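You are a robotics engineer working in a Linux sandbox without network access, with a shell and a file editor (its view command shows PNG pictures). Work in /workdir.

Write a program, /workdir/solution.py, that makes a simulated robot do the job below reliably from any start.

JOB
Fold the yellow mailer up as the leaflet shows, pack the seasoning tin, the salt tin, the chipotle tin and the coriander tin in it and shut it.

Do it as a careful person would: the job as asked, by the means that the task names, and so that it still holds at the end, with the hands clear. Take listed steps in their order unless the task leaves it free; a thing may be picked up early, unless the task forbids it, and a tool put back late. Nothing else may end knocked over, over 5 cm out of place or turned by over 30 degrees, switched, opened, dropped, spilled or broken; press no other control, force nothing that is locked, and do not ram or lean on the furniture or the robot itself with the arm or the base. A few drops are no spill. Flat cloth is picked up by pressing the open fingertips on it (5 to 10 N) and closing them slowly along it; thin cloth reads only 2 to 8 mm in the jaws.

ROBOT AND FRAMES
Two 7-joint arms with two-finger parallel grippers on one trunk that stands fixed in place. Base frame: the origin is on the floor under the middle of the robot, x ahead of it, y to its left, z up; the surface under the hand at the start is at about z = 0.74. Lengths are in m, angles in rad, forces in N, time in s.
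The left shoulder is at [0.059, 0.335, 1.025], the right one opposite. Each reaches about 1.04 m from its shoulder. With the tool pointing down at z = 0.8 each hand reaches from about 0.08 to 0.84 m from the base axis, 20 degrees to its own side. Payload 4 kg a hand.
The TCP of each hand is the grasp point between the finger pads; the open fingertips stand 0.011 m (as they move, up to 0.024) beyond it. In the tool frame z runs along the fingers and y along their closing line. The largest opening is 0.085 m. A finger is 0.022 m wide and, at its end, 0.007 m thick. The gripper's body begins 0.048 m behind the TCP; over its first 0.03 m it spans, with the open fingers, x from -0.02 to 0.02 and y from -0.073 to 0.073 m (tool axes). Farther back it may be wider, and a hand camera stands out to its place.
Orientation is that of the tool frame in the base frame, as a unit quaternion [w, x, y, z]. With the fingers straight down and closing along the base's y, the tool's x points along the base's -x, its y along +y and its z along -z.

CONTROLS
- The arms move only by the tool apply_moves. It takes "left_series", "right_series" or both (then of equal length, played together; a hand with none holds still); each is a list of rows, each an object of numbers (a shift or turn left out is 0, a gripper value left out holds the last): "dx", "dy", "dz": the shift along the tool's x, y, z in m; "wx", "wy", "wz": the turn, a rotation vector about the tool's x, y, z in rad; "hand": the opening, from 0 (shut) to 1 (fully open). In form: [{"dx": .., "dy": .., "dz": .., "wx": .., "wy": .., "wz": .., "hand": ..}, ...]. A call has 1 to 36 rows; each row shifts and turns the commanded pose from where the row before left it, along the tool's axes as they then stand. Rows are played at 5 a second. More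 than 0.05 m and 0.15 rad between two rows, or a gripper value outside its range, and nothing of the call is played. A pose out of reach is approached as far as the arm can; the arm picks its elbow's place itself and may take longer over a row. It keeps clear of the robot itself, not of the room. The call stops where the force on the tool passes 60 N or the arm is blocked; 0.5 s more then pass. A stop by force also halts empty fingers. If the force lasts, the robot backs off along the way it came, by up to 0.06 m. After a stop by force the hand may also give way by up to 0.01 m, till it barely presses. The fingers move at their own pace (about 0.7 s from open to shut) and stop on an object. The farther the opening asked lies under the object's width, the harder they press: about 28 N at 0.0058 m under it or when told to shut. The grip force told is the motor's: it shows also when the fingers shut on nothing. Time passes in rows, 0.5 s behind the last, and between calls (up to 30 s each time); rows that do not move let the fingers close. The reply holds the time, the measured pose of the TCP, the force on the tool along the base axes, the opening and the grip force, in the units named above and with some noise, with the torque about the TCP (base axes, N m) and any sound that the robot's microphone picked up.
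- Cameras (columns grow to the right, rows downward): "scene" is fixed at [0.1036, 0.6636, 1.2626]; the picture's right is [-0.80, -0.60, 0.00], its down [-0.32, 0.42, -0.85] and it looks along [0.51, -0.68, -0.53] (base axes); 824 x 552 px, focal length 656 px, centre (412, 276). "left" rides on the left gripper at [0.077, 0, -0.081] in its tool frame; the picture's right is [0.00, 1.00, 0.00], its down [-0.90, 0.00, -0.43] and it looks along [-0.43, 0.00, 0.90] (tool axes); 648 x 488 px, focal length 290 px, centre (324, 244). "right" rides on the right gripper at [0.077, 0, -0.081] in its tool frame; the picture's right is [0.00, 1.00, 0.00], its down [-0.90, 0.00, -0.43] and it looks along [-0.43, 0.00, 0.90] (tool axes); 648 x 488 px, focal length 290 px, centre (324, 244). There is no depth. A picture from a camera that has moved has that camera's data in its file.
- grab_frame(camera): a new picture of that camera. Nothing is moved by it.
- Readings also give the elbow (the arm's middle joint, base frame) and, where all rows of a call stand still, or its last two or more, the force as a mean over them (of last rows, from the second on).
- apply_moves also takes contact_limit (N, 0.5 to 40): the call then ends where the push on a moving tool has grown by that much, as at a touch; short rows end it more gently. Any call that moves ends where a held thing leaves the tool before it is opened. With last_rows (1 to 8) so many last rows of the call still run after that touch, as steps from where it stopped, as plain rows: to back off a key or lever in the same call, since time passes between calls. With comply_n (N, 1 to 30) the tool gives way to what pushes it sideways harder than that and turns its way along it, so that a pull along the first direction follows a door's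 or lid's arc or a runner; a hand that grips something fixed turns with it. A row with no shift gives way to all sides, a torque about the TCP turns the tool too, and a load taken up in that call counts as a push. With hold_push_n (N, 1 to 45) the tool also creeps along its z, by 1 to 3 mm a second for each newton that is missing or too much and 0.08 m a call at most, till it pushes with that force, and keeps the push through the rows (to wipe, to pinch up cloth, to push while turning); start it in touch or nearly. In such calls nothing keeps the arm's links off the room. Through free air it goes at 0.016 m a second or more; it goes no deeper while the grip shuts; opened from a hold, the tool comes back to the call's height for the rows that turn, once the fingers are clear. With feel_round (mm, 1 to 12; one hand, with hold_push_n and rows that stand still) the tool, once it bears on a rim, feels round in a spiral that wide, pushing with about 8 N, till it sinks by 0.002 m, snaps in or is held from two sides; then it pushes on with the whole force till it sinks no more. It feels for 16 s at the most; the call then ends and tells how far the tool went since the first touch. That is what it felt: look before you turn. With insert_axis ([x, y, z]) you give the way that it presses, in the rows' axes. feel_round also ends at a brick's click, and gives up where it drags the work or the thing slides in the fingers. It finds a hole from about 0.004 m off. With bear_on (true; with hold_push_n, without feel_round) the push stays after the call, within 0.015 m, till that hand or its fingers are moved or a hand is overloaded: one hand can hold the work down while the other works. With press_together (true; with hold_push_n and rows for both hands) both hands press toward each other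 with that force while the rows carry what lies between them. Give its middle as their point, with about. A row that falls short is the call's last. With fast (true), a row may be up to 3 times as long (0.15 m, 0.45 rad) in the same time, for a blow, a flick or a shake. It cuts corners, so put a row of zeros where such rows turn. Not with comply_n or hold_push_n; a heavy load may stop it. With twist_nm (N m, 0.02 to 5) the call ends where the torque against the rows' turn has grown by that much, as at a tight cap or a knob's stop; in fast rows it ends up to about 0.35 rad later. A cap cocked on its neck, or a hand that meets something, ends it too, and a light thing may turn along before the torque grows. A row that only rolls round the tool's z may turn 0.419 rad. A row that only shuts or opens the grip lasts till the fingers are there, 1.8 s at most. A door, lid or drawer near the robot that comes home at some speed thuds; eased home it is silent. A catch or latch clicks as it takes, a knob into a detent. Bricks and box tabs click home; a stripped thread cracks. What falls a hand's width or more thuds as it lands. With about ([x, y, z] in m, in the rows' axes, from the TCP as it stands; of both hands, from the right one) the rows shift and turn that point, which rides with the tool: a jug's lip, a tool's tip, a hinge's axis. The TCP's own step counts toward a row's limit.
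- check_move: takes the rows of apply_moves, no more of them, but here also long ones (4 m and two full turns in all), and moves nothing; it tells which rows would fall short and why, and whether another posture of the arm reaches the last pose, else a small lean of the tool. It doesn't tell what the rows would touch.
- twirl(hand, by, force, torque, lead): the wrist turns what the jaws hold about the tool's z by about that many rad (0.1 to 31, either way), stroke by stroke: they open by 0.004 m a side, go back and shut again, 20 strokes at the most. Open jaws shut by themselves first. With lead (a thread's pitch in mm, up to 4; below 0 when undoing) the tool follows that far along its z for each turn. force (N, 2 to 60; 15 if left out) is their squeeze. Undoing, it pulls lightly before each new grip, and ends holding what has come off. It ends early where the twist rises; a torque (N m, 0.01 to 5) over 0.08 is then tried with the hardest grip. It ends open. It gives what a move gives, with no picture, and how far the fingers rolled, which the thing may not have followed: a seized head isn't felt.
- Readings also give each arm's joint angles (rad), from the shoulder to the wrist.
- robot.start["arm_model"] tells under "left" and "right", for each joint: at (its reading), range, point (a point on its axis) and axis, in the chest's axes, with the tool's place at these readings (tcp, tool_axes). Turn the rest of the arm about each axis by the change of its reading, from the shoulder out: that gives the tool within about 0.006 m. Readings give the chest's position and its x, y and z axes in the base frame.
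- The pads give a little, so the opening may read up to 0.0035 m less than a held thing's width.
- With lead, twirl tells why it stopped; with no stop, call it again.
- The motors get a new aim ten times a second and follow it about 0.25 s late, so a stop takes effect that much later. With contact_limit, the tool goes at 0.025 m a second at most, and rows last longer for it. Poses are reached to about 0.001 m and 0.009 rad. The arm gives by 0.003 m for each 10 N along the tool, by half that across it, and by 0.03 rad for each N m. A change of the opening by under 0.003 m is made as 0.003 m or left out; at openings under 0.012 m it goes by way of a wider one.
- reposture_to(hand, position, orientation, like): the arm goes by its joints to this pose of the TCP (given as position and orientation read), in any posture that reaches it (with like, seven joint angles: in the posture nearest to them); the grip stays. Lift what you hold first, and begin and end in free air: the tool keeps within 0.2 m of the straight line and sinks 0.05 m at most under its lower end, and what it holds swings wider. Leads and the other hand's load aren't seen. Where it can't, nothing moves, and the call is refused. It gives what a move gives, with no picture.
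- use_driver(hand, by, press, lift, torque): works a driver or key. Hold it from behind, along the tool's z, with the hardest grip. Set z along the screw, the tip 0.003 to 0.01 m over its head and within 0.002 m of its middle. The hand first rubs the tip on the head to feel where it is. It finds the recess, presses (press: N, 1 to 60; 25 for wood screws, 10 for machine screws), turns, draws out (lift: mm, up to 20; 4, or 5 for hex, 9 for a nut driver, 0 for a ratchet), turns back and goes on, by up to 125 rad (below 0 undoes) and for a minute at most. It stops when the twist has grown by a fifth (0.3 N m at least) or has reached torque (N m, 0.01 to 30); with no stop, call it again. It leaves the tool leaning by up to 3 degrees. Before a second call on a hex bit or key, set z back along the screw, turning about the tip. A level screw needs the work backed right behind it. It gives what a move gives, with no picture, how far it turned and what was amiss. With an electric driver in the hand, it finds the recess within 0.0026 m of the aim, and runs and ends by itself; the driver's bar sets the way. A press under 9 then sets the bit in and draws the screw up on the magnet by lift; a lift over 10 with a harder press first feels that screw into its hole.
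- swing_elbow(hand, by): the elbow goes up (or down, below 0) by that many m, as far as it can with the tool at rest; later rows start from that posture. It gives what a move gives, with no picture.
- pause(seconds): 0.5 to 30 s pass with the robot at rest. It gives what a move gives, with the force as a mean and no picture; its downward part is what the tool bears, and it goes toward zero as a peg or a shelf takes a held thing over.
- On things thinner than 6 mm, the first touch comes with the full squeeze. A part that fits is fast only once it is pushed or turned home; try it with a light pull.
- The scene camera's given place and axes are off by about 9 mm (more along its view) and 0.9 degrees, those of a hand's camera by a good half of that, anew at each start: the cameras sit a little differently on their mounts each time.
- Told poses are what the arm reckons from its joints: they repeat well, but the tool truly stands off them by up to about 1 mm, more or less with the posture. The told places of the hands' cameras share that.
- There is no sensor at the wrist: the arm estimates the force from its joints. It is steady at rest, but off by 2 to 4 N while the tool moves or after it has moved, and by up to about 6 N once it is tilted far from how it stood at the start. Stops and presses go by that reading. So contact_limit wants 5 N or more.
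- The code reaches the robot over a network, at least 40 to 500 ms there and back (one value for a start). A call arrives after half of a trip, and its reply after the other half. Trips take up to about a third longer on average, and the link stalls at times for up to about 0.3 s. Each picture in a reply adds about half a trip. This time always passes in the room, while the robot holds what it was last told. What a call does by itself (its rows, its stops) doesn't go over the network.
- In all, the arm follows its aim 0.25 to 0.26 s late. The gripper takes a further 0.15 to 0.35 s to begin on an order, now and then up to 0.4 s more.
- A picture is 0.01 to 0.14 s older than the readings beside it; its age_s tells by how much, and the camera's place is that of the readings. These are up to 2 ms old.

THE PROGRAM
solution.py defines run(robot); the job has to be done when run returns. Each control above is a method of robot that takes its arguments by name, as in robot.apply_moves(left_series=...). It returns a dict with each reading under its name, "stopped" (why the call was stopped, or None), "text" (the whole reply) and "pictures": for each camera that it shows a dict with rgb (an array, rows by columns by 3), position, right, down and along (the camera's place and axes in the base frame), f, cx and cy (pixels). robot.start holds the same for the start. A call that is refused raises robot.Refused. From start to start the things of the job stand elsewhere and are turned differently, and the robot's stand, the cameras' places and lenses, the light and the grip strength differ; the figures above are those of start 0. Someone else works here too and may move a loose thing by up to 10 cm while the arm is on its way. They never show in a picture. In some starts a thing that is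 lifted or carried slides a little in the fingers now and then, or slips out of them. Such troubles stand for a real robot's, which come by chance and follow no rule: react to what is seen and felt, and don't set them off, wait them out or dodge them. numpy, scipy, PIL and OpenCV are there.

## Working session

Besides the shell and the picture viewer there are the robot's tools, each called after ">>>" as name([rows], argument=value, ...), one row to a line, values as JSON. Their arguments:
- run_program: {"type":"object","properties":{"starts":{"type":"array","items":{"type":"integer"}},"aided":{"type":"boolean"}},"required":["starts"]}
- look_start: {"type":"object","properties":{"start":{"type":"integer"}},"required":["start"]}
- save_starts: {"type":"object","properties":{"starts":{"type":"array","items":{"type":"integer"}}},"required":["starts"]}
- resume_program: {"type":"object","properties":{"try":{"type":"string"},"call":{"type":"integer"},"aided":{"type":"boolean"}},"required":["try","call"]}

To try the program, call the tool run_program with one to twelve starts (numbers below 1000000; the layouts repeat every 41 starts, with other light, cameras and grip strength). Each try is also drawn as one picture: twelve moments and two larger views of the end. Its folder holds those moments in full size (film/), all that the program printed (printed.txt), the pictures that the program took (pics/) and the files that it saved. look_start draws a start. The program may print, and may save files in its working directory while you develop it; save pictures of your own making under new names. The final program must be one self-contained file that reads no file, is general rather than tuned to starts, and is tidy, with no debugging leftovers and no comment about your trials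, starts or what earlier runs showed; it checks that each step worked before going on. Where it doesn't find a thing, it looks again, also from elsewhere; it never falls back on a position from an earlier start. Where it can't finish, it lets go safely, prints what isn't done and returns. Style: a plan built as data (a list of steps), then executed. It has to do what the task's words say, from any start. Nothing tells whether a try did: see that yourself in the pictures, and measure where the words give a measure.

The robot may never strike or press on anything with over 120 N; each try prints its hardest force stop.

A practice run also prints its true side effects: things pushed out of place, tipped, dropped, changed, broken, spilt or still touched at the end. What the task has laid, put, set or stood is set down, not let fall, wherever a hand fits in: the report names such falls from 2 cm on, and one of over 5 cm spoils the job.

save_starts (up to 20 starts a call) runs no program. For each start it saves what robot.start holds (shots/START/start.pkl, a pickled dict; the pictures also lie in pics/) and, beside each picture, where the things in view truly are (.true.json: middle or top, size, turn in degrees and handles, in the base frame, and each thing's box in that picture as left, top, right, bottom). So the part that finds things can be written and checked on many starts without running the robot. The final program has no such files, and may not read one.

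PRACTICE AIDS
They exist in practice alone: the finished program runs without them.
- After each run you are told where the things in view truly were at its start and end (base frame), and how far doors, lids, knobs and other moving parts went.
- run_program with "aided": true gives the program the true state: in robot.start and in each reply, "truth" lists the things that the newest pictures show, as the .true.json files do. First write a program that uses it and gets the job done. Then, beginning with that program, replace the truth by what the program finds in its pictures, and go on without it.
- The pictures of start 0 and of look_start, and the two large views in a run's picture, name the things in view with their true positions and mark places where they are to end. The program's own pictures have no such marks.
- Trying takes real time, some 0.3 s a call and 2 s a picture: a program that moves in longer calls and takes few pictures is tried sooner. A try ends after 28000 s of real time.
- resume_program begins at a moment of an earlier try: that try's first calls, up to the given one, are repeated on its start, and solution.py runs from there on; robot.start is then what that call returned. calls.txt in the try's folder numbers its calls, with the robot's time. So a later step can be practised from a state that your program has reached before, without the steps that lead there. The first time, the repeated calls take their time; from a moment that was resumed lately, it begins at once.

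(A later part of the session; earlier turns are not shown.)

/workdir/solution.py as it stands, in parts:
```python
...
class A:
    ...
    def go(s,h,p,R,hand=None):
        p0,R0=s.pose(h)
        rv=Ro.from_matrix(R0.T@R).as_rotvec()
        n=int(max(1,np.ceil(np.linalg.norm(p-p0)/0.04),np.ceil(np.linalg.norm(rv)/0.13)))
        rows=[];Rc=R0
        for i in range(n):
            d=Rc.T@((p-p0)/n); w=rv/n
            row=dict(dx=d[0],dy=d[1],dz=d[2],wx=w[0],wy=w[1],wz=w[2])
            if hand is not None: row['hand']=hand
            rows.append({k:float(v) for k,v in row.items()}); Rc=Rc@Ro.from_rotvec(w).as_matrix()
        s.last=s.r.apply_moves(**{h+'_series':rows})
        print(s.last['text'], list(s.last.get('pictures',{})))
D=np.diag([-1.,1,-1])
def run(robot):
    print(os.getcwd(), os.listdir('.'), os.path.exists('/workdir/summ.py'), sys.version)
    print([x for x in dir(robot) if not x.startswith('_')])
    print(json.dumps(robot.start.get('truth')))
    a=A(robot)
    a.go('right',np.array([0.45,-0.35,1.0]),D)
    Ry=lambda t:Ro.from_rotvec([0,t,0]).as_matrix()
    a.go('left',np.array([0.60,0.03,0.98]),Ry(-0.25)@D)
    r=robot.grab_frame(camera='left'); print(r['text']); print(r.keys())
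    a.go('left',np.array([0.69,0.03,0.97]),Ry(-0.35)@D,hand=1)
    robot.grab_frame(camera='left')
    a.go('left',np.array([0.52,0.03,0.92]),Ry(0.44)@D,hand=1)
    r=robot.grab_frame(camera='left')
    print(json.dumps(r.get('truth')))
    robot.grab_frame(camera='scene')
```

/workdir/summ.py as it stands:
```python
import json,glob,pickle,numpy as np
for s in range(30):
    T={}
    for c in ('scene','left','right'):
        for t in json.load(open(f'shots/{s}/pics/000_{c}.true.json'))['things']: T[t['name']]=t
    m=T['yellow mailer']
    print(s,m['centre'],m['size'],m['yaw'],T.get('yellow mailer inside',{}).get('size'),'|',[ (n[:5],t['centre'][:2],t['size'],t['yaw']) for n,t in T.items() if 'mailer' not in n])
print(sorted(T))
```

>>> run_program(starts=[0], aided=true)

```text
start 0: the program ran to its end; ended at 12 s after 8 calls; force stops 0; side effects: none; picture: runs/003_start0/film.png
truly, at the start (base frame, m): yellow mailer middle [0.487, 0.023, 0.741], turned -69.0 degrees; seasoning tin middle [0.431, 0.333, 0.749], turned -157.0 degrees; yellow mailer inside top [0.491, 0.025, 0.743], turned -69.0 degrees; salt tin middle [0.565, 0.308, 0.749], turned 136.0 degrees; chipotle tin middle [0.502, -0.334, 0.749], turned -171.0 degrees; coriander tin middle [0.654, -0.383, 0.749], turned -150.0 degrees; yellow mailer right inner wall middle [0.552, -0.146, 0.741], turned to -0.0 degrees (shut 90.0, open 0.0); yellow mailer right wall top middle [0.54, -0.117, 0.741], turned to -0.0 degrees (shut 90.0, open 0.0); yellow mailer right front ear middle [0.451, -0.105, 0.741], turned to -0.0 degrees (shut 90.0, open 0.0); yellow mailer right outer wall middle [0.529, -0.086, 0.741], turned to -0.0 degrees (shut 90.0, open 0.0); yellow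 mailer right back ear middle [0.599, -0.049, 0.741], turned to 0.0 degrees (shut 90.0, open 0.0); yellow mailer left back ear middle [0.523, 0.152, 0.741], turned to 0.0 degrees (shut 90.0, open 0.0); yellow mailer left wall top middle [0.434, 0.163, 0.741], turned to -0.0 degrees (shut 90.0, open 0.0); yellow mailer left outer wall middle [0.445, 0.133, 0.741], turned to -0.0 degrees (shut 90.0, open 0.0); yellow mailer left inner wall middle [0.423, 0.193, 0.741], turned to -0.0 degrees (shut 90.0, open 0.0); yellow mailer left lid wing middle [0.601, 0.172, 0.741], turned to 0.0 degrees (shut 90.0, open 0.0)
truly, at the end (base frame, m): yellow mailer middle [0.487, 0.023, 0.741], turned -69.0 degrees; seasoning tin middle [0.431, 0.333, 0.749], turned -157.0 degrees; yellow mailer inside top [0.491, 0.025, 0.743], turned -69.0 degrees; salt tin middle [0.565, 0.308, 0.749], turned 136.0 degrees; chipotle tin middle [0.502, -0.334, 0.749], turned -171.0 degrees; coriander tin middle [0.654, -0.383, 0.749], turned -150.0 degrees; yellow mailer back wall middle [0.562, 0.052, 0.741], turned to -0.0 degrees (shut 90.0, open 0.0); yellow mailer right back ear middle [0.599, -0.049, 0.741], turned to 0.0 degrees (shut 90.0, open 0.0); yellow mailer front wall middle [0.412, -0.005, 0.741], turned to 0.0 degrees (shut 90.0, open 0.0); yellow mailer right outer wall middle [0.529, -0.086, 0.741], turned to -0.0 degrees (shut 90.0, open 0.0); yellow mailer left back ear middle [0.523, 0.152, 0.741], turned to 0.0 degrees (shut 90.0, open 0.0); yellow mailer lid middle [0.636, 0.08, 0.741], turned to -0.0 degrees (shut 90.0, open 0.0); yellow mailer left outer wall middle [0.445, 0.133, 0.741], turned to -0.0 degrees (shut 90.0, open 0.0); yellow mailer right wall top middle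 [0.54, -0.117, 0.741], turned to -0.0 degrees (shut 90.0, open 0.0); yellow mailer right front ear middle [0.451, -0.105, 0.741], turned to -0.0 degrees (shut 90.0, open 0.0); yellow mailer right lid wing middle [0.671, -0.011, 0.741], turned to 0.0 degrees (shut 90.0, open 0.0)
truly, parts that move: yellow mailer right inner wall turns from 90 (shut) to 0 (open) degrees: -0 at the start, -0 to -0 on the way, -0 at the end; yellow mailer right wall top turns from 90 (shut) to 0 (open) degrees: -0 at the start, -0 to -0 on the way, -0 at the end; yellow mailer right front ear turns from 90 (shut) to 0 (open) degrees: -0 at the start, -0 to -0 on the way, -0 at the end; yellow mailer right outer wall turns from 90 (shut) to 0 (open) degrees: -0 at the start, -0 to -0 on the way, -0 at the end; yellow mailer right back ear turns from 90 (shut) to 0 (open) degrees: 0 at the start, 0 to 0 on the way, 0 at the end; yellow mailer left back ear turns from 90 (shut) to 0 (open) degrees: 0 at the start, 0 to 0 on the way, 0 at the end; yellow mailer left wall top turns from 90 (shut) to 0 (open) degrees: -0 at the start, -0 to -0 on the way, -0 at the end; yellow mailer left outer wall turns from 90 (shut) to 0 (open) degrees: -0 at the start, -0 to -0 on the way, -0 at the end
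yaw": -69.0}, {"name": "salt tin", "centre": [0.565, 0.308, 0.749], "size": [0.032, 0.06, 0.018], "yaw": 136.0, "tilt": 0, "foot_top_z": [0.74, 0.758]}, {"name": "chipotle tin", "centre": [0.502, -0.334, 0.749], "size": [0.034, 0.07, 0.018], "yaw": -171.0, "tilt": 0, "foot_top_z": [0.74, 0.758]}, {"name": "coriander tin", "centre": [0.654, -0.383, 0.749], "size": [0.032, 0.06, 0.018], "yaw": -150.0, "tilt": 0, "foot_top_z": [0.74, 0.758]}, {"name": "yellow mailer back wall", "centre": [0.562, 0.052, 0.741], "moves": "turns", "axis": [0.36, -0.93, 0.0], "pivot": [0.535, 0.042, 0.741], "now": -0.0, "shut_open": [90.0, 0.0]}, {"name": "yellow mailer right back ear", "centre": [0.599, -0.049, 0.741], "handles": [[0.602, -0.066, 0.741]], "moves": "turns", "axis": [-0.93, -0.36, 0.0], "pivot": [0.593, -0.027, 0.741], "now": 0.0, "shut_open": [90.0, 0.0]}, {"name": "yellow mailer front wall", "centre": [0.412, -0.005, 0.741], "moves": "turns", "axis": [-0.36, 0.93, 0.0], "pivot": [0.439, 0.005, 0.741], "now": 0.0, "shut_open": [90.0, 0.0]}, {"name": "yellow mailer right outer wall", "centre": [0.529, -0.086, 0.741], "moves": "turns", "axis": [-0.93, -0.36, 0.0], "pivot": [0.519, -0.059, 0.741], "now": -0.0, "shut_open": [90.0, 0.0]}, {"name": "yellow mailer left back ear", "centre": [0.523, 0.152, 0.741], "handles": [[0.513, 0.166, 0.741]], "moves": "turns", "axis": [0.93, 0.36, 0.0], "pivot": [0.533, 0.132, 0.741], "now": 0.0, "shut_open": [90.0, 0.0]}, {"name": "yellow mailer lid", "centre": [0.636, 0.08, 0.741], "moves": "turns", "axis": [0.36, -0.93, 0.0], "pivot": [0.589, 0.062, 0.741], "now": -0.0, "shut_open": [90.0, 0.0]}, {"name": "yellow mailer left outer wall", "centre": [0.445, 0.133, 0.741], "moves": "turns", "axis": [0.93, 0.36, 0.0], "pivot": [0.456, 0.106, 0.741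], "now": -0.0, "shut_open": [90.0, 0.0]}, {"name": "yellow mailer right wall top", "centre": [0.54, -0.117, 0.741], "moves": "turns", "axis": [-0.93, -0.36, 0.0], "pivot": [0.539, -0.113, 0.741], "now": -0.0, "shut_open": [90.0, 0.0]}, {"name": "yellow mailer right front ear", "centre": [0.451, -0.105, 0.741], "handles": [[0.461, -0.12, 0.741]], "moves": "turns", "axis": [-0.93, -0.36, 0.0], "pivot": [0.441, -0.085, 0.741], "now": -0.0, "shut_open": [90.0, 0.0]}, {"name": "yellow mailer right lid wing", "centre": [0.671, -0.011, 0.741], "handles": [[0.688, -0.026, 0.741]], "moves": "turns", "axis": [-0.93, -0.36, 0.0], "pivot": [0.662, 0.008, 0.741], "now": 0.0, "shut_open": [90.0, 0.0]}]
```

```bash
cd /workdir; ls -R runs; cut -c1-400 runs/003_start0/printed.txt | head -80; cat runs/003_start0/calls.txt | cut -c1-200
```

```text
runs:
003_start0

runs/003_start0:
calls.txt
film
film.png
pics
printed.txt
solution.py

runs/003_start0/film:
00_0s.png
01_0s.png
02_5s.png
03_5s.png
04_5s.png
05_11s.png
06_11s.png
07_12s.png
08_12s.png
09_12s.png
10_12s.png
11_12s.png

runs/003_start0/pics:
000_left.json
000_left.png
000_right.json
000_right.png
000_scene.json
000_scene.png
003_left.json
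003_left.png
006_left.json
006_left.png
009_left.json
009_left.png
010_scene.json
010_scene.png
/workdir/runs/003_start0 ['.link', 'solution.py', 'printed.txt', 'pics'] True 3.13.15 (main, Aug  5 2026, 12:25:43) [GCC 15.3.0]
['Refused', 'start']
[{"name": "yellow mailer", "centre": [0.487, 0.023, 0.741], "size": [0.176, 0.103, 0.003], "yaw": -69.0, "tilt": 0, "foot_top_z": [0.74, 0.743]}, {"name": "seasoning tin", "centre": [0.431, 0.333, 0.749], "size": [0.034, 0.07, 0.018], "yaw": -157.0, "tilt": 0, "foot_top_z": [0.74, 0.758]}, {"name": "yellow mailer inside", "top": [0.491, 0.025, 0.743], "size": [0.132, 0.076], "yaw": -69.0}, {"name"
time: 1.9
left_position: [0.5115, 0.183, 1.0433]
left_orientation: [0.0, 0.0, 1.0, 0.0]
left_force: [0.1, -0.3, 1.0]
left_moment: [-0.03, -0.08, -0.01]
left_finger_gap: 0.0851
left_grasp_force: 0.0
left_joint angles: [-0.105, 0.492, -0.691, 1.335, 0.309, 1.421, 2.569]
left_elbow: [0.254, 0.357, 1.3971]
right_position: [0.4501, -0.3504, 0.9999]
right_orientation: [0.001, 0.0, 1.0, 0.001]
right_force: [-0.2, 0.3, 0.1]
right_moment: [0.08, -0.08, -0.22]
right_finger_gap: 0.0851
right_grasp_force: 0.2
right_joint angles: [-0.754, 0.393, -0.963, 1.71, 0.339, 1.216, 2.848]
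right_elbow: [0.168, -0.4431, 1.416]
right joints allow a turn about the tool's z of: [6.283, -1.047]
chest position: [0.0, 0.0001, 1.0246]
chest axes: [[1.0, -0.0001, 0.0], [0.0001, 1.0, 0.0], [0.0, 0.0, 1.0]] []
time: 4.7
left_position: [0.6005, 0.0308, 0.9801]
left_orientation: [0.124, -0.002, 0.992, 0.0]
left_force: [0.2, -3.5, 0.8]
left_moment: [0.43, -0.15, -0.01]
left_finger_gap: 0.0851
left_grasp_force: 0.1
left_joint angles: [0.284, 0.703, -0.572, 1.19, 0.567, 1.183, 2.25]
left_elbow: [0.321, 0.26, 1.348]
right_position: [0.4503, -0.3497, 0.9999]
right_orientation: [0.0, 0.0, 1.0, 0.0]
right_force: [-0.3, 0.3, 0.1]
right_moment: [0.16, -0.18, -0.09]
right_finger_gap: 0.0851
right_grasp_force: 0.1
right_joint angles: [-0.749, 0.393, -0.962, 1.709, 0.34, 1.22, 2.845]
right_elbow: [0.169, -0.442, 1.416]
left joints allow a turn about the tool's z of: [0.873, -6.283]
chest position: [0.0, 0.0001, 1.0246]
chest axes: [[1.0, 0.0, 0.0], [0.0, 1.0, 0.0], [0.0, 0.0, 1.0]] []
taken
dict_keys(['stopped', 'text', 'taken', 'truth', 'pictures'])
time: 6.9
left_position: [0.6897, 0.0295, 0.9705]
left_orientation: [0.172, 0.003, 0.985, 0.002]
left_force: [0.8, -2.3, 1.4]
left_moment: [0.63, 0.18, -0.02]
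left_finger_gap: 0.0851
left_grasp_force: 0.1
left_joint angles: [0.304, 0.841, -0.527, 0.969, 0.642, 1.169, 2.339]
left_elbow: [0.359, 0.2429, 1.308]
right_position: [0.4502, -0.3497, 1.0]
right_orientation: [0.001, 0.0, 1.0, 0.0]
right_force: [-0.6, 0.3, 0.2]
right_moment: [0.16, -0.23, -0.03]
right_finger_gap: 0.0851
right_grasp_force: 0.1
right_joint angles: [-0.749, 0.393, -0.962, 1.709, 0.34, 1.218, 2.845]
right_elbow: [0.169, -0.442, 1.416]
left joints allow a turn about the tool's z of: [0.873, -6.109]
chest position: [0.0, 0.0001, 1.0246]
chest axes: [[1.0, 0.0, 0.0001], [0.0, 1.0, 0.0], [-0.0001, 0.0, 1.0]] []
time: 10.6
left_position: [0.5202, 0.0294, 0.9186]
left_orientation: [-0.216, 0.001, 0.976, -0.001]
left_force: [1.7, -2.4, 1.1]
left_moment: [0.37, 0.07, -0.24]
left_finger_gap: 0.0851
left_grasp_force: 0.1
left_joint angles: [0.276, 1.07, -0.66, 0.735, 0.288, 1.792, 2.424]
left_elbow: [0.4148, 0.2369, 1.2299]
right_position: [0.4503, -0.3497, 0.9998]
right_orientation: [0.0, 0.0, 1.0, 0.0]
right_force: [-0.7, 0.5, 0.3]
right_moment: [0.09, -0.25, -0.03]
right_finger_gap: 0.0851
right_grasp_force: 0.1
1 1.9 s apply_moves
2 4.7 s apply_moves
3 5.1 s grab_frame
4 6.9 s apply_moves
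5 7.3 s grab_frame
6 10.6 s apply_moves
7 11.1 s grab_frame
8 11.7 s grab_frame
```

View /workdir/runs/003_start0/pics/003_left.png

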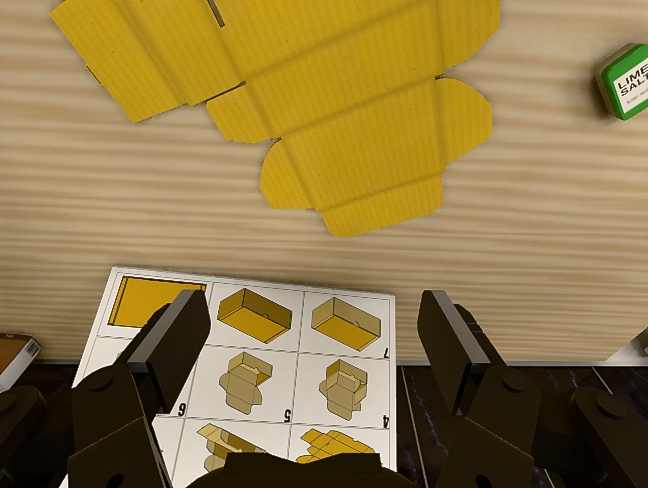

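View /workdir/runs/003_start0/pics/006_left.png

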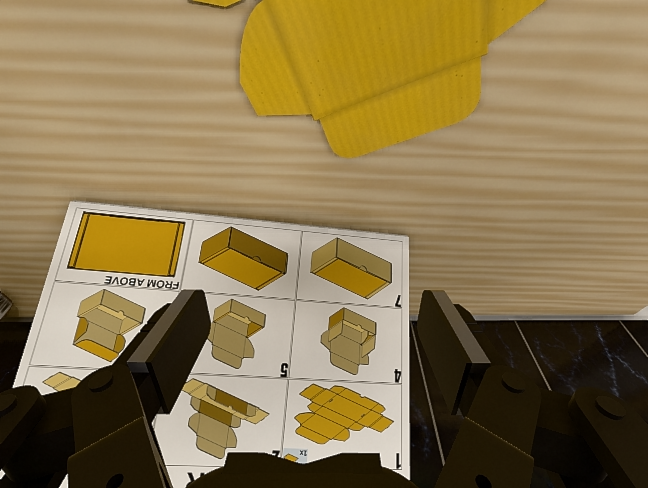

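View /workdir/runs/003_start0/pics/009_left.png

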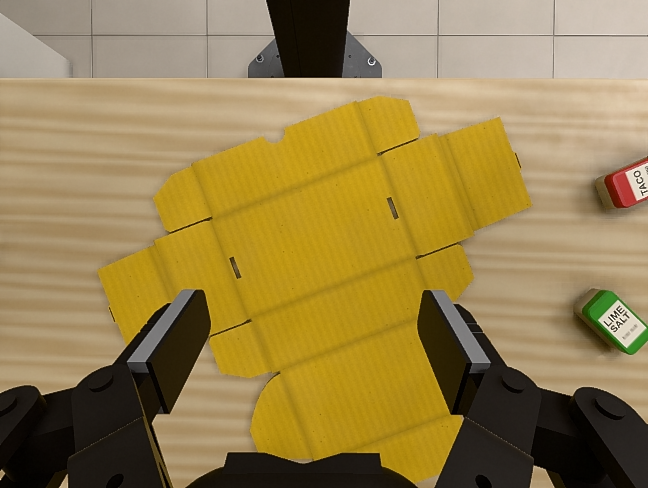

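```bash
cd /workdir; python3 - <<'E'
s=open('solution.py').read()
i=s.index('def run(robot)')
s=s[:i].replace("print(s.last['text'], list(s.last.get('pictures',{})))","print(s.last['stopped'],s.last[h+'_position'])")+'''def run(robot):
    a=A(robot)
    a.go('right',np.array([0.45,-0.35,1.0]),D)
    Ry=lambda t:Ro.from_rotvec([0,t,0]).as_matrix()
    Rz=lambda t:Ro.from_rotvec([0,0,t]).as_matrix()
    for y in (0.08,-0.04,-0.16):
        a.go('left',np.array([0.80,y,1.06]),Ry(-0.85)@D)
        r=robot.grab_frame(camera='left')
    for y in (-0.16,-0.04,0.08):
        a.go('left',np.array([0.78,y,0.97]),Ry(-0.85)@D)
        r=robot.grab_frame(camera='left')
    Z=Rz(np.radians(21))
    for (x,y) in [(0.03,0),(0.03,0.13),(0.03,-0.13),(0.17,0.06),(0.17,-0.06),(0.28,0)]:
        a.go('left',np.array([0.487,0.023,0.82])+Z@np.array([x+0.07,y,0]),Z@Ry(0.2)@D,hand=1)
        r=robot.grab_frame(camera='left')
        print(json.dumps(r.get('truth')))
'''
open('solution.py','w').write(s)
E
```

```text
(no output)
```

>>> run_program(starts=[0], aided=true)

```text
start 0: the program ran to its end; ended at 37 s after 25 calls; force stops 0; side effects: none; picture: runs/004_start0/film.png
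truly, at the start (base frame, m): yellow mailer middle [0.487, 0.023, 0.741], turned -69.0 degrees; seasoning tin middle [0.431, 0.333, 0.749], turned -157.0 degrees; yellow mailer inside top [0.491, 0.025, 0.743], turned -69.0 degrees; salt tin middle [0.565, 0.308, 0.749], turned 136.0 degrees; chipotle tin middle [0.502, -0.334, 0.749], turned -171.0 degrees; coriander tin middle [0.654, -0.383, 0.749], turned -150.0 degrees; yellow mailer right inner wall middle [0.552, -0.146, 0.741], turned to -0.0 degrees (shut 90.0, open 0.0); yellow mailer right wall top middle [0.54, -0.117, 0.741], turned to -0.0 degrees (shut 90.0, open 0.0); yellow mailer right front ear middle [0.451, -0.105, 0.741], turned to -0.0 degrees (shut 90.0, open 0.0); yellow mailer right outer wall middle [0.529, -0.086, 0.741], turned to -0.0 degrees (shut 90.0, open 0.0); yellow mailer right back ear middle [0.599, -0.049, 0.741], turned to 0.0 degrees (shut 90.0, open 0.0); yellow mailer left back ear middle [0.523, 0.152, 0.741], turned to 0.0 degrees (shut 90.0, open 0.0); yellow mailer left wall top middle [0.434, 0.163, 0.741], turned to -0.0 degrees (shut 90.0, open 0.0); yellow mailer left outer wall middle [0.445, 0.133, 0.741], turned to -0.0 degrees (shut 90.0, open 0.0); yellow mailer left inner wall middle [0.423, 0.193, 0.741], turned to -0.0 degrees (shut 90.0, open 0.0); yellow mailer left lid wing middle [0.601, 0.172, 0.741], turned to 0.0 degrees (shut 90.0, open 0.0)
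truly, at the end (base frame, m): yellow mailer middle [0.487, 0.023, 0.741], turned -69.0 degrees; seasoning tin middle [0.431, 0.333, 0.749], turned -157.0 degrees; yellow mailer inside top [0.491, 0.025, 0.743], turned -69.0 degrees; salt tin middle [0.565, 0.308, 0.749], turned 136.0 degrees; chipotle tin middle [0.502, -0.334, 0.749], turned -171.0 degrees; coriander tin middle [0.654, -0.383, 0.749], turned -150.0 degrees; yellow mailer tuck flap middle [0.706, 0.107, 0.741], turned to -0.0 degrees (shut 90.0, open 0.0); yellow mailer lid middle [0.636, 0.08, 0.741], turned to -0.0 degrees (shut 90.0, open 0.0); yellow mailer left lid wing middle [0.601, 0.172, 0.741], turned to 0.0 degrees (shut 90.0, open 0.0); yellow mailer right lid wing middle [0.671, -0.011, 0.741], turned to 0.0 degrees (shut 90.0, open 0.0); yellow mailer back wall middle [0.562, 0.052, 0.741], turned to -0.0 degrees (shut 90.0, open 0.0); yellow mailer left back ear middle [0.523, 0.152, 0.741], turned to 0.0 degrees (shut 90.0, open 0.0); yellow mailer right back ear middle [0.599, -0.049, 0.741], turned to 0.0 degrees (shut 90.0, open 0.0); yellow mailer left outer wall middle [0.445, 0.133, 0.741], turned to -0.0 degrees (shut 90.0, open 0.0); yellow mailer right outer wall middle [0.529, -0.086, 0.741], turned to -0.0 degrees (shut 90.0, open 0.0); leaflet middle [0.93, -0.074, 0.873], turned -98.0 degrees
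truly, parts that move: yellow mailer right inner wall turns from 90 (shut) to 0 (open) degrees: -0 at the start, -0 to -0 on the way, -0 at the end; yellow mailer right wall top turns from 90 (shut) to 0 (open) degrees: -0 at the start, -0 to -0 on the way, -0 at the end; yellow mailer right front ear turns from 90 (shut) to 0 (open) degrees: -0 at the start, -0 to -0 on the way, -0 at the end; yellow mailer right outer wall turns from 90 (shut) to 0 (open) degrees: -0 at the start, -0 to -0 on the way, -0 at the end; yellow mailer right back ear turns from 90 (shut) to 0 (open) degrees: 0 at the start, 0 to 0 on the way, 0 at the end; yellow mailer left back ear turns from 90 (shut) to 0 (open) degrees: 0 at the start, 0 to 0 on the way, 0 at the end; yellow mailer left wall top turns from 90 (shut) to 0 (open) degrees: -0 at the start, -0 to -0 on the way, -0 at the end; yellow mailer left outer wall turns from 90 (shut) to 0 (open) degrees: -0 at the start, -0 to -0 on the way, -0 at the end
], "size": [0.132, 0.076], "yaw": -69.0}, {"name": "salt tin", "centre": [0.565, 0.308, 0.749], "size": [0.032, 0.06, 0.018], "yaw": 136.0, "tilt": 0, "foot_top_z": [0.74, 0.758]}, {"name": "chipotle tin", "centre": [0.502, -0.334, 0.749], "size": [0.034, 0.07, 0.018], "yaw": -171.0, "tilt": 0, "foot_top_z": [0.74, 0.758]}, {"name": "coriander tin", "centre": [0.654, -0.383, 0.749], "size": [0.032, 0.06, 0.018], "yaw": -150.0, "tilt": 0, "foot_top_z": [0.74, 0.758]}, {"name": "yellow mailer tuck flap", "centre": [0.706, 0.107, 0.741], "handles": [[0.723, 0.113, 0.741]], "moves": "turns", "axis": [0.36, -0.93, 0.0], "pivot": [0.682, 0.098, 0.741], "now": -0.0, "shut_open": [90.0, 0.0]}, {"name": "yellow mailer lid", "centre": [0.636, 0.08, 0.741], "moves": "turns", "axis": [0.36,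 -0.93, 0.0], "pivot": [0.589, 0.062, 0.741], "now": -0.0, "shut_open": [90.0, 0.0]}, {"name": "yellow mailer left lid wing", "centre": [0.601, 0.172, 0.741], "handles": [[0.604, 0.194, 0.741]], "moves": "turns", "axis": [0.93, 0.36, 0.0], "pivot": [0.607, 0.152, 0.741], "now": 0.0, "shut_open": [90.0, 0.0]}, {"name": "yellow mailer right lid wing", "centre": [0.671, -0.011, 0.741], "handles": [[0.688, -0.026, 0.741]], "moves": "turns", "axis": [-0.93, -0.36, 0.0], "pivot": [0.662, 0.008, 0.741], "now": 0.0, "shut_open": [90.0, 0.0]}, {"name": "yellow mailer back wall", "centre": [0.562, 0.052, 0.741], "moves": "turns", "axis": [0.36, -0.93, 0.0], "pivot": [0.535, 0.042, 0.741], "now": -0.0, "shut_open": [90.0, 0.0]}, {"name": "yellow mailer left back ear", "centre": [0.523, 0.152, 0.741], "handles": [[0.513, 0.166, 0.741]], "moves": "turns", "axis": [0.93, 0.36, 0.0], "pivot": [0.533, 0.132, 0.741], "now": 0.0, "shut_open": [90.0, 0.0]}, {"name": "yellow mailer right back ear", "centre": [0.599, -0.049, 0.741], "handles": [[0.602, -0.066, 0.741]], "moves": "turns", "axis": [-0.93, -0.36, 0.0], "pivot": [0.593, -0.027, 0.741], "now": 0.0, "shut_open": [90.0, 0.0]}, {"name": "yellow mailer left outer wall", "centre": [0.445, 0.133, 0.741], "moves": "turns", "axis": [0.93, 0.36, 0.0], "pivot": [0.456, 0.106, 0.741], "now": -0.0, "shut_open": [90.0, 0.0]}, {"name": "yellow mailer right outer wall", "centre": [0.529, -0.086, 0.741], "moves": "turns", "axis": [-0.93, -0.36, 0.0], "pivot": [0.519, -0.059, 0.741], "now": -0.0, "shut_open": [90.0, 0.0]}, {"name": "leaflet", "centre": [0.93, -0.074, 0.873], "size": [0.42, 0.193, 0.265], "yaw": -98.0, "tilt": 0, "foot_top_z": [0.74, 1.005]}]
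```

```bash
cd /workdir; ls runs/004_start0/pics/*.png; python3 -c "
from PIL import Image
import glob
f=sorted(glob.glob('runs/004_start0/pics/*_left.png'))[1:]
W=Image.new('RGB',(648*3,488*2))
for i,n in enumerate(f[:6]): W.paste(Image.open(n).rotate(180),(648*(i%3),488*(i//3)))
W.save('pics/m1.png')
for i,n in enumerate(f[6:]): W.paste(Image.open(n),(648*(i%3),488*(i//3)))
W.save('pics/m2.png')
"
```

```text
runs/004_start0/pics/000_left.png
runs/004_start0/pics/000_right.png
runs/004_start0/pics/000_scene.png
runs/004_start0/pics/004_left.png
runs/004_start0/pics/006_left.png
runs/004_start0/pics/009_left.png
runs/004_start0/pics/011_left.png
runs/004_start0/pics/014_left.png
runs/004_start0/pics/016_left.png
runs/004_start0/pics/019_left.png
runs/004_start0/pics/021_left.png
runs/004_start0/pics/024_left.png
runs/004_start0/pics/026_left.png
runs/004_start0/pics/029_left.png
runs/004_start0/pics/031_left.png
```

View /workdir/pics/m1.png

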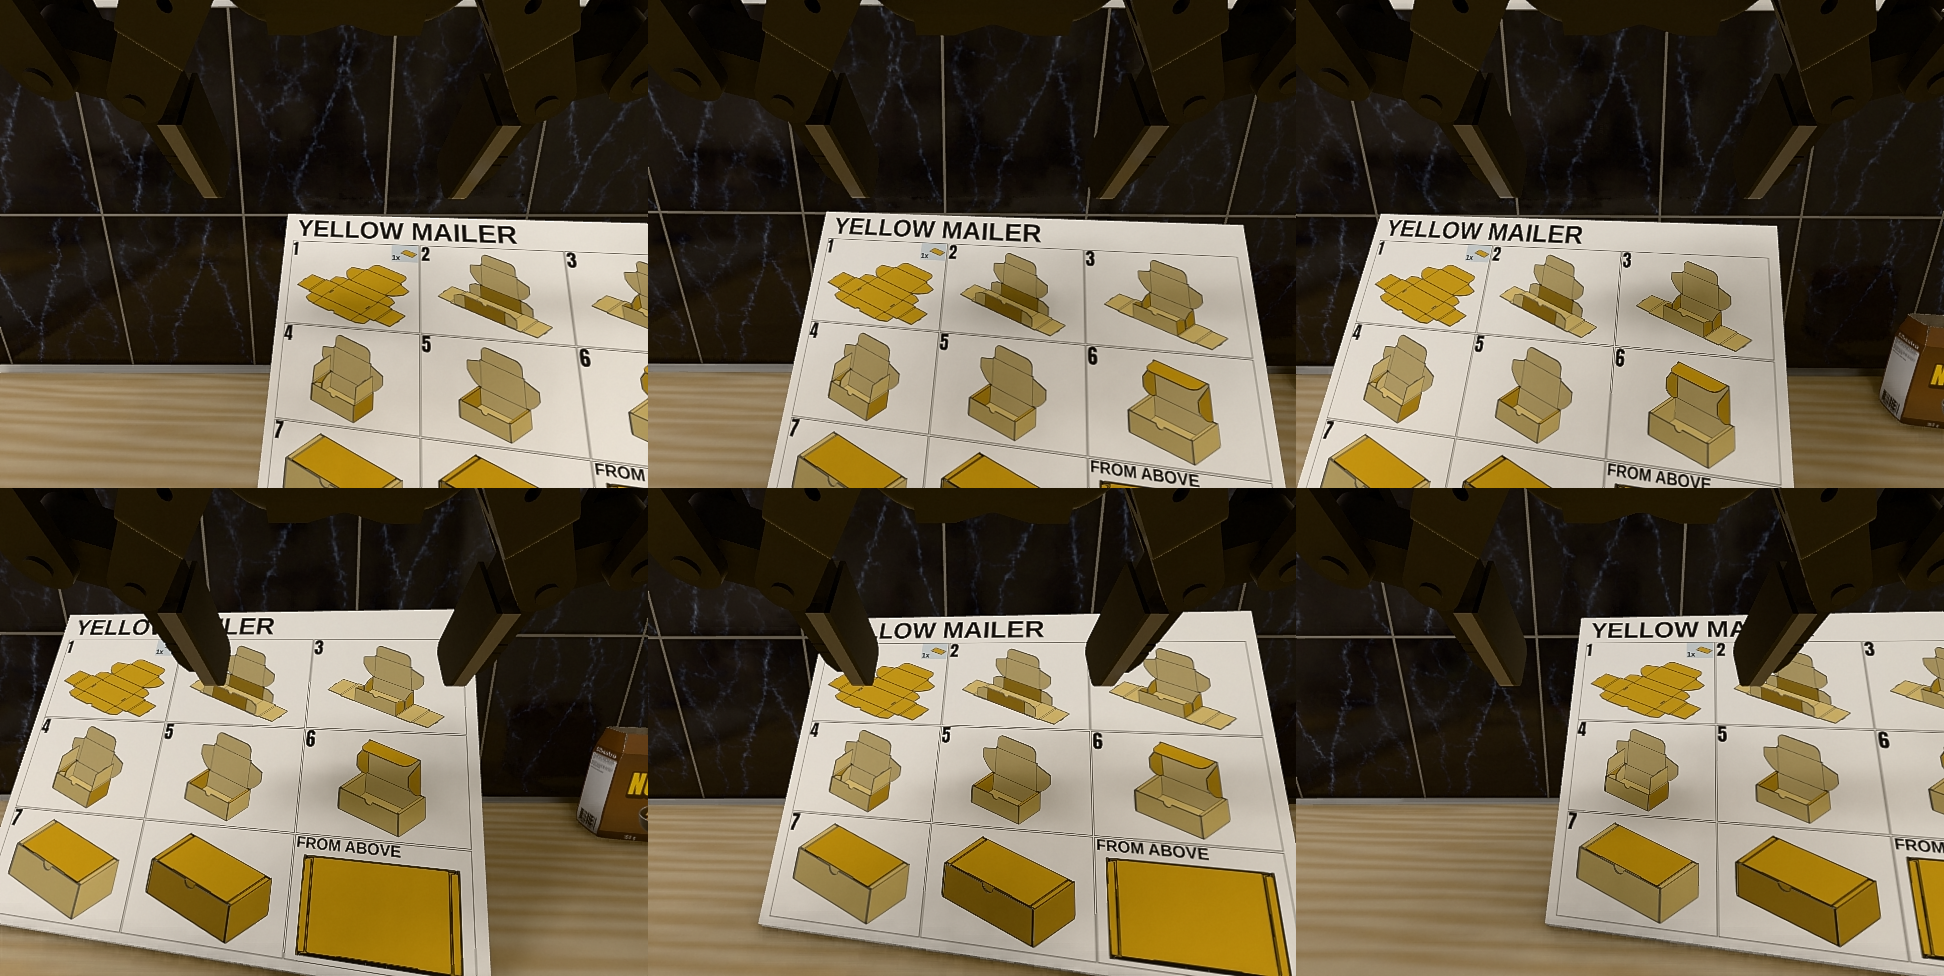

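View /workdir/pics/m2.png

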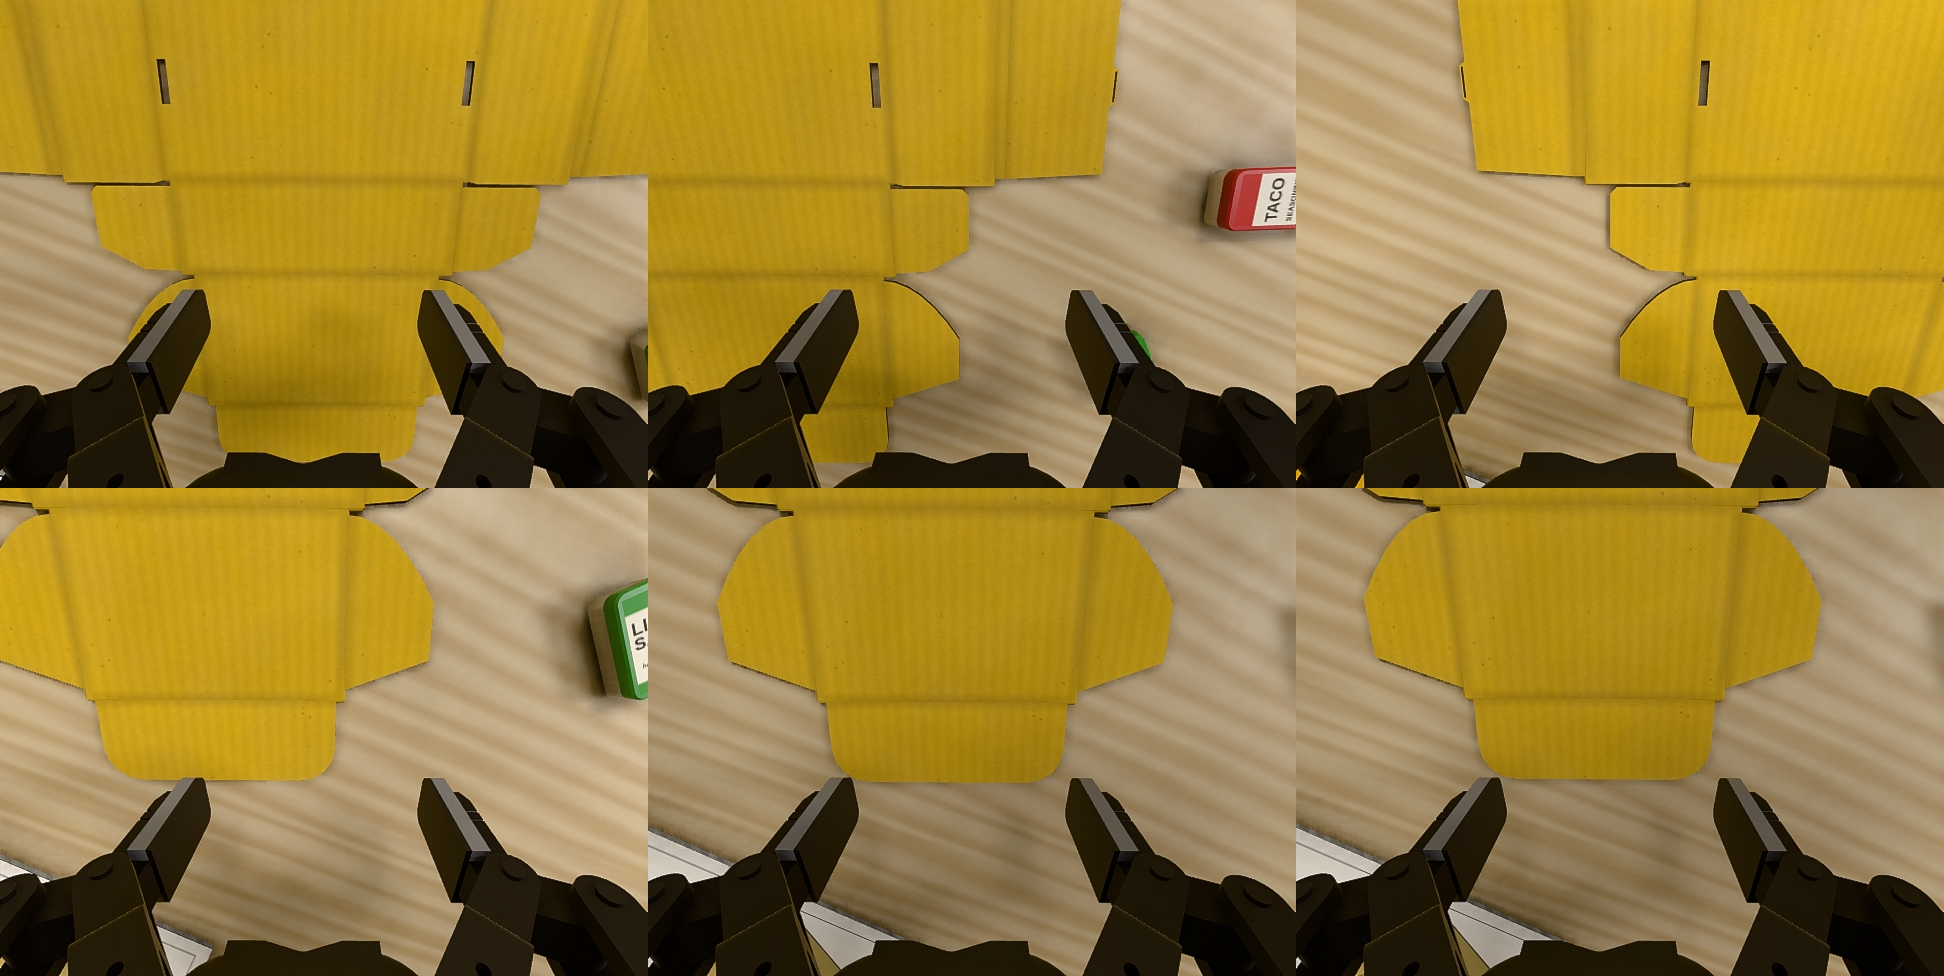

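```bash
cd /workdir; cat > geo.py <<'E'
import json,glob,pickle,numpy as np, collections, cv2
acc=collections.defaultdict(list)
def add(T):
    m=T['yellow mailer']; c=np.array(m['centre']); 
    ys=[]
    a=np.radians(m['yaw']); R=np.array([[np.cos(a),-np.sin(a),0],[np.sin(a),np.cos(a),0],[0,0,1]])
    for n,t in T.items():
        if 'pivot' in t:
            acc[n].append(np.r_[R.T@(np.array(t['pivot'])-c),R.T@(np.array(t['centre'])-c),R.T@(np.array(t.get('handles',[t['centre']])[0])-c)])
        if 'top' in t: acc[n].append(R.T@(np.array(t['top'])-c))
for s in range(30):
    T={}
    for c in ('scene','left','right'):
        for t in json.load(open(f'shots/{s}/pics/000_{c}.true.json'))['things']: T[t['name']]=t
    add(T)
for n,v in sorted(acc.items()): print(n,len(v),np.round(np.mean(v,0)*1000,1))
# rectified
import os
def rect(png,c,yaw,z=0.743,S=3000,X=(-.23,.23),Y=(-.13,.29)):
    j=json.load(open(png[:-4]+'.json')); im=cv2.imread(png)
    u,v=np.meshgrid(np.arange(X[0],X[1],1/S),np.arange(Y[1],Y[0],-1/S))
    a=np.radians(yaw)
    P=np.stack([c[0]+u*np.cos(a)-v*np.sin(a),c[1]+u*np.sin(a)+v*np.cos(a),u*0+z],-1)-j['position']
    d=P@j['along']
    mx=(j['cx']+j['f']*(P@j['right'])/d-0.5).astype('f4'); my=(j['cy']+j['f']*(P@j['down'])/d-0.5).astype('f4')
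    o=cv2.remap(im,mx,my,cv2.INTER_CUBIC)
    for x in np.arange(-.22,.221,.02):
        px=int((x-X[0])*S); cv2.line(o,(px,0),(px,o.shape[0]),(255,80,0),1); cv2.putText(o,str(round(x*1000)),(px+2,12),0,.4,(0,0,0))
    for y in np.arange(-.12,.281,.02):
        py=int((Y[1]-y)*S); cv2.line(o,(0,py),(o.shape[1],py),(255,80,0),1); cv2.putText(o,str(round(y*1000)),(2,py-2),0,.4,(0,0,0))
    return o
cv2.imwrite('pics/rect.png',rect('runs/003_start0/pics/009_left.png',(0.487,0.023),-69.3))
E
python3 geo.py
```

```text
yellow mailer back wall 13 [-0.  51.3  0.  -0.1 80.8  0.  -0.1 80.8  0. ]
yellow mailer front wall 14 [  0.  -51.5   0.    0.3 -80.2   0.    0.3 -80.2   0. ]
yellow mailer inside 30 [-0.  4.  2.]
yellow mailer left back ear 20 [ -84.8   81.2    0.  -107.4   79.2    0.  -124.3   75.2    0. ]
yellow mailer left front ear 17 [ -84.9  -81.2    0.  -107.4  -79.     0.  -124.5  -75.1    0. ]
yellow mailer left inner wall 18 [-1.531e+02  1.000e-01  0.000e+00 -1.814e+02 -0.000e+00  0.000e+00
 -2.022e+02 -0.000e+00  0.000e+00]
yellow mailer left lid wing 16 [ -77.3  157.7    0.   -98.3  159.6    0.  -118.2  169.7    0. ]
yellow mailer left outer wall 21 [ -88.3   -0.     0.  -117.5   -0.     0.  -117.5   -0.     0. ]
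yellow mailer left wall top 20 [-146.3    0.     0.  -149.7    0.     0.  -149.7    0.     0. ]
yellow mailer lid 16 [  0.  109.2   0.   -0.3 159.4   0.   -0.3 159.4   0. ]
yellow mailer right back ear 21 [ 84.9  81.3   0.  107.4  79.1   0.  124.5  75.3   0. ]
yellow mailer right front ear 17 [ 84.9 -81.4   0.  107.3 -79.1   0.  124.3 -75.5   0. ]
yellow mailer right inner wall 22 [ 1.532e+02 -1.000e-01  0.000e+00  1.813e+02 -1.000e-01  0.000e+00
  2.022e+02 -2.000e-01  0.000e+00]
yellow mailer right lid wing 18 [ 77.1 157.7   0.   98.2 159.6   0.  118.2 169.8   0. ]
yellow mailer right outer wall 25 [ 8.840e+01 -1.000e-01  0.000e+00  1.175e+02 -1.000e-01  0.000e+00
  1.175e+02 -1.000e-01  0.000e+00]
yellow mailer right wall top 23 [ 1.463e+02 -1.000e-01  0.000e+00  1.499e+02 -2.000e-01  0.000e+00
  1.499e+02 -2.000e-01  0.000e+00]
yellow mailer tuck flap 13 [-1.000e-01  2.089e+02  0.000e+00 -1.000e-01  2.346e+02  0.000e+00
 -1.000e-01  2.523e+02  0.000e+00]
```

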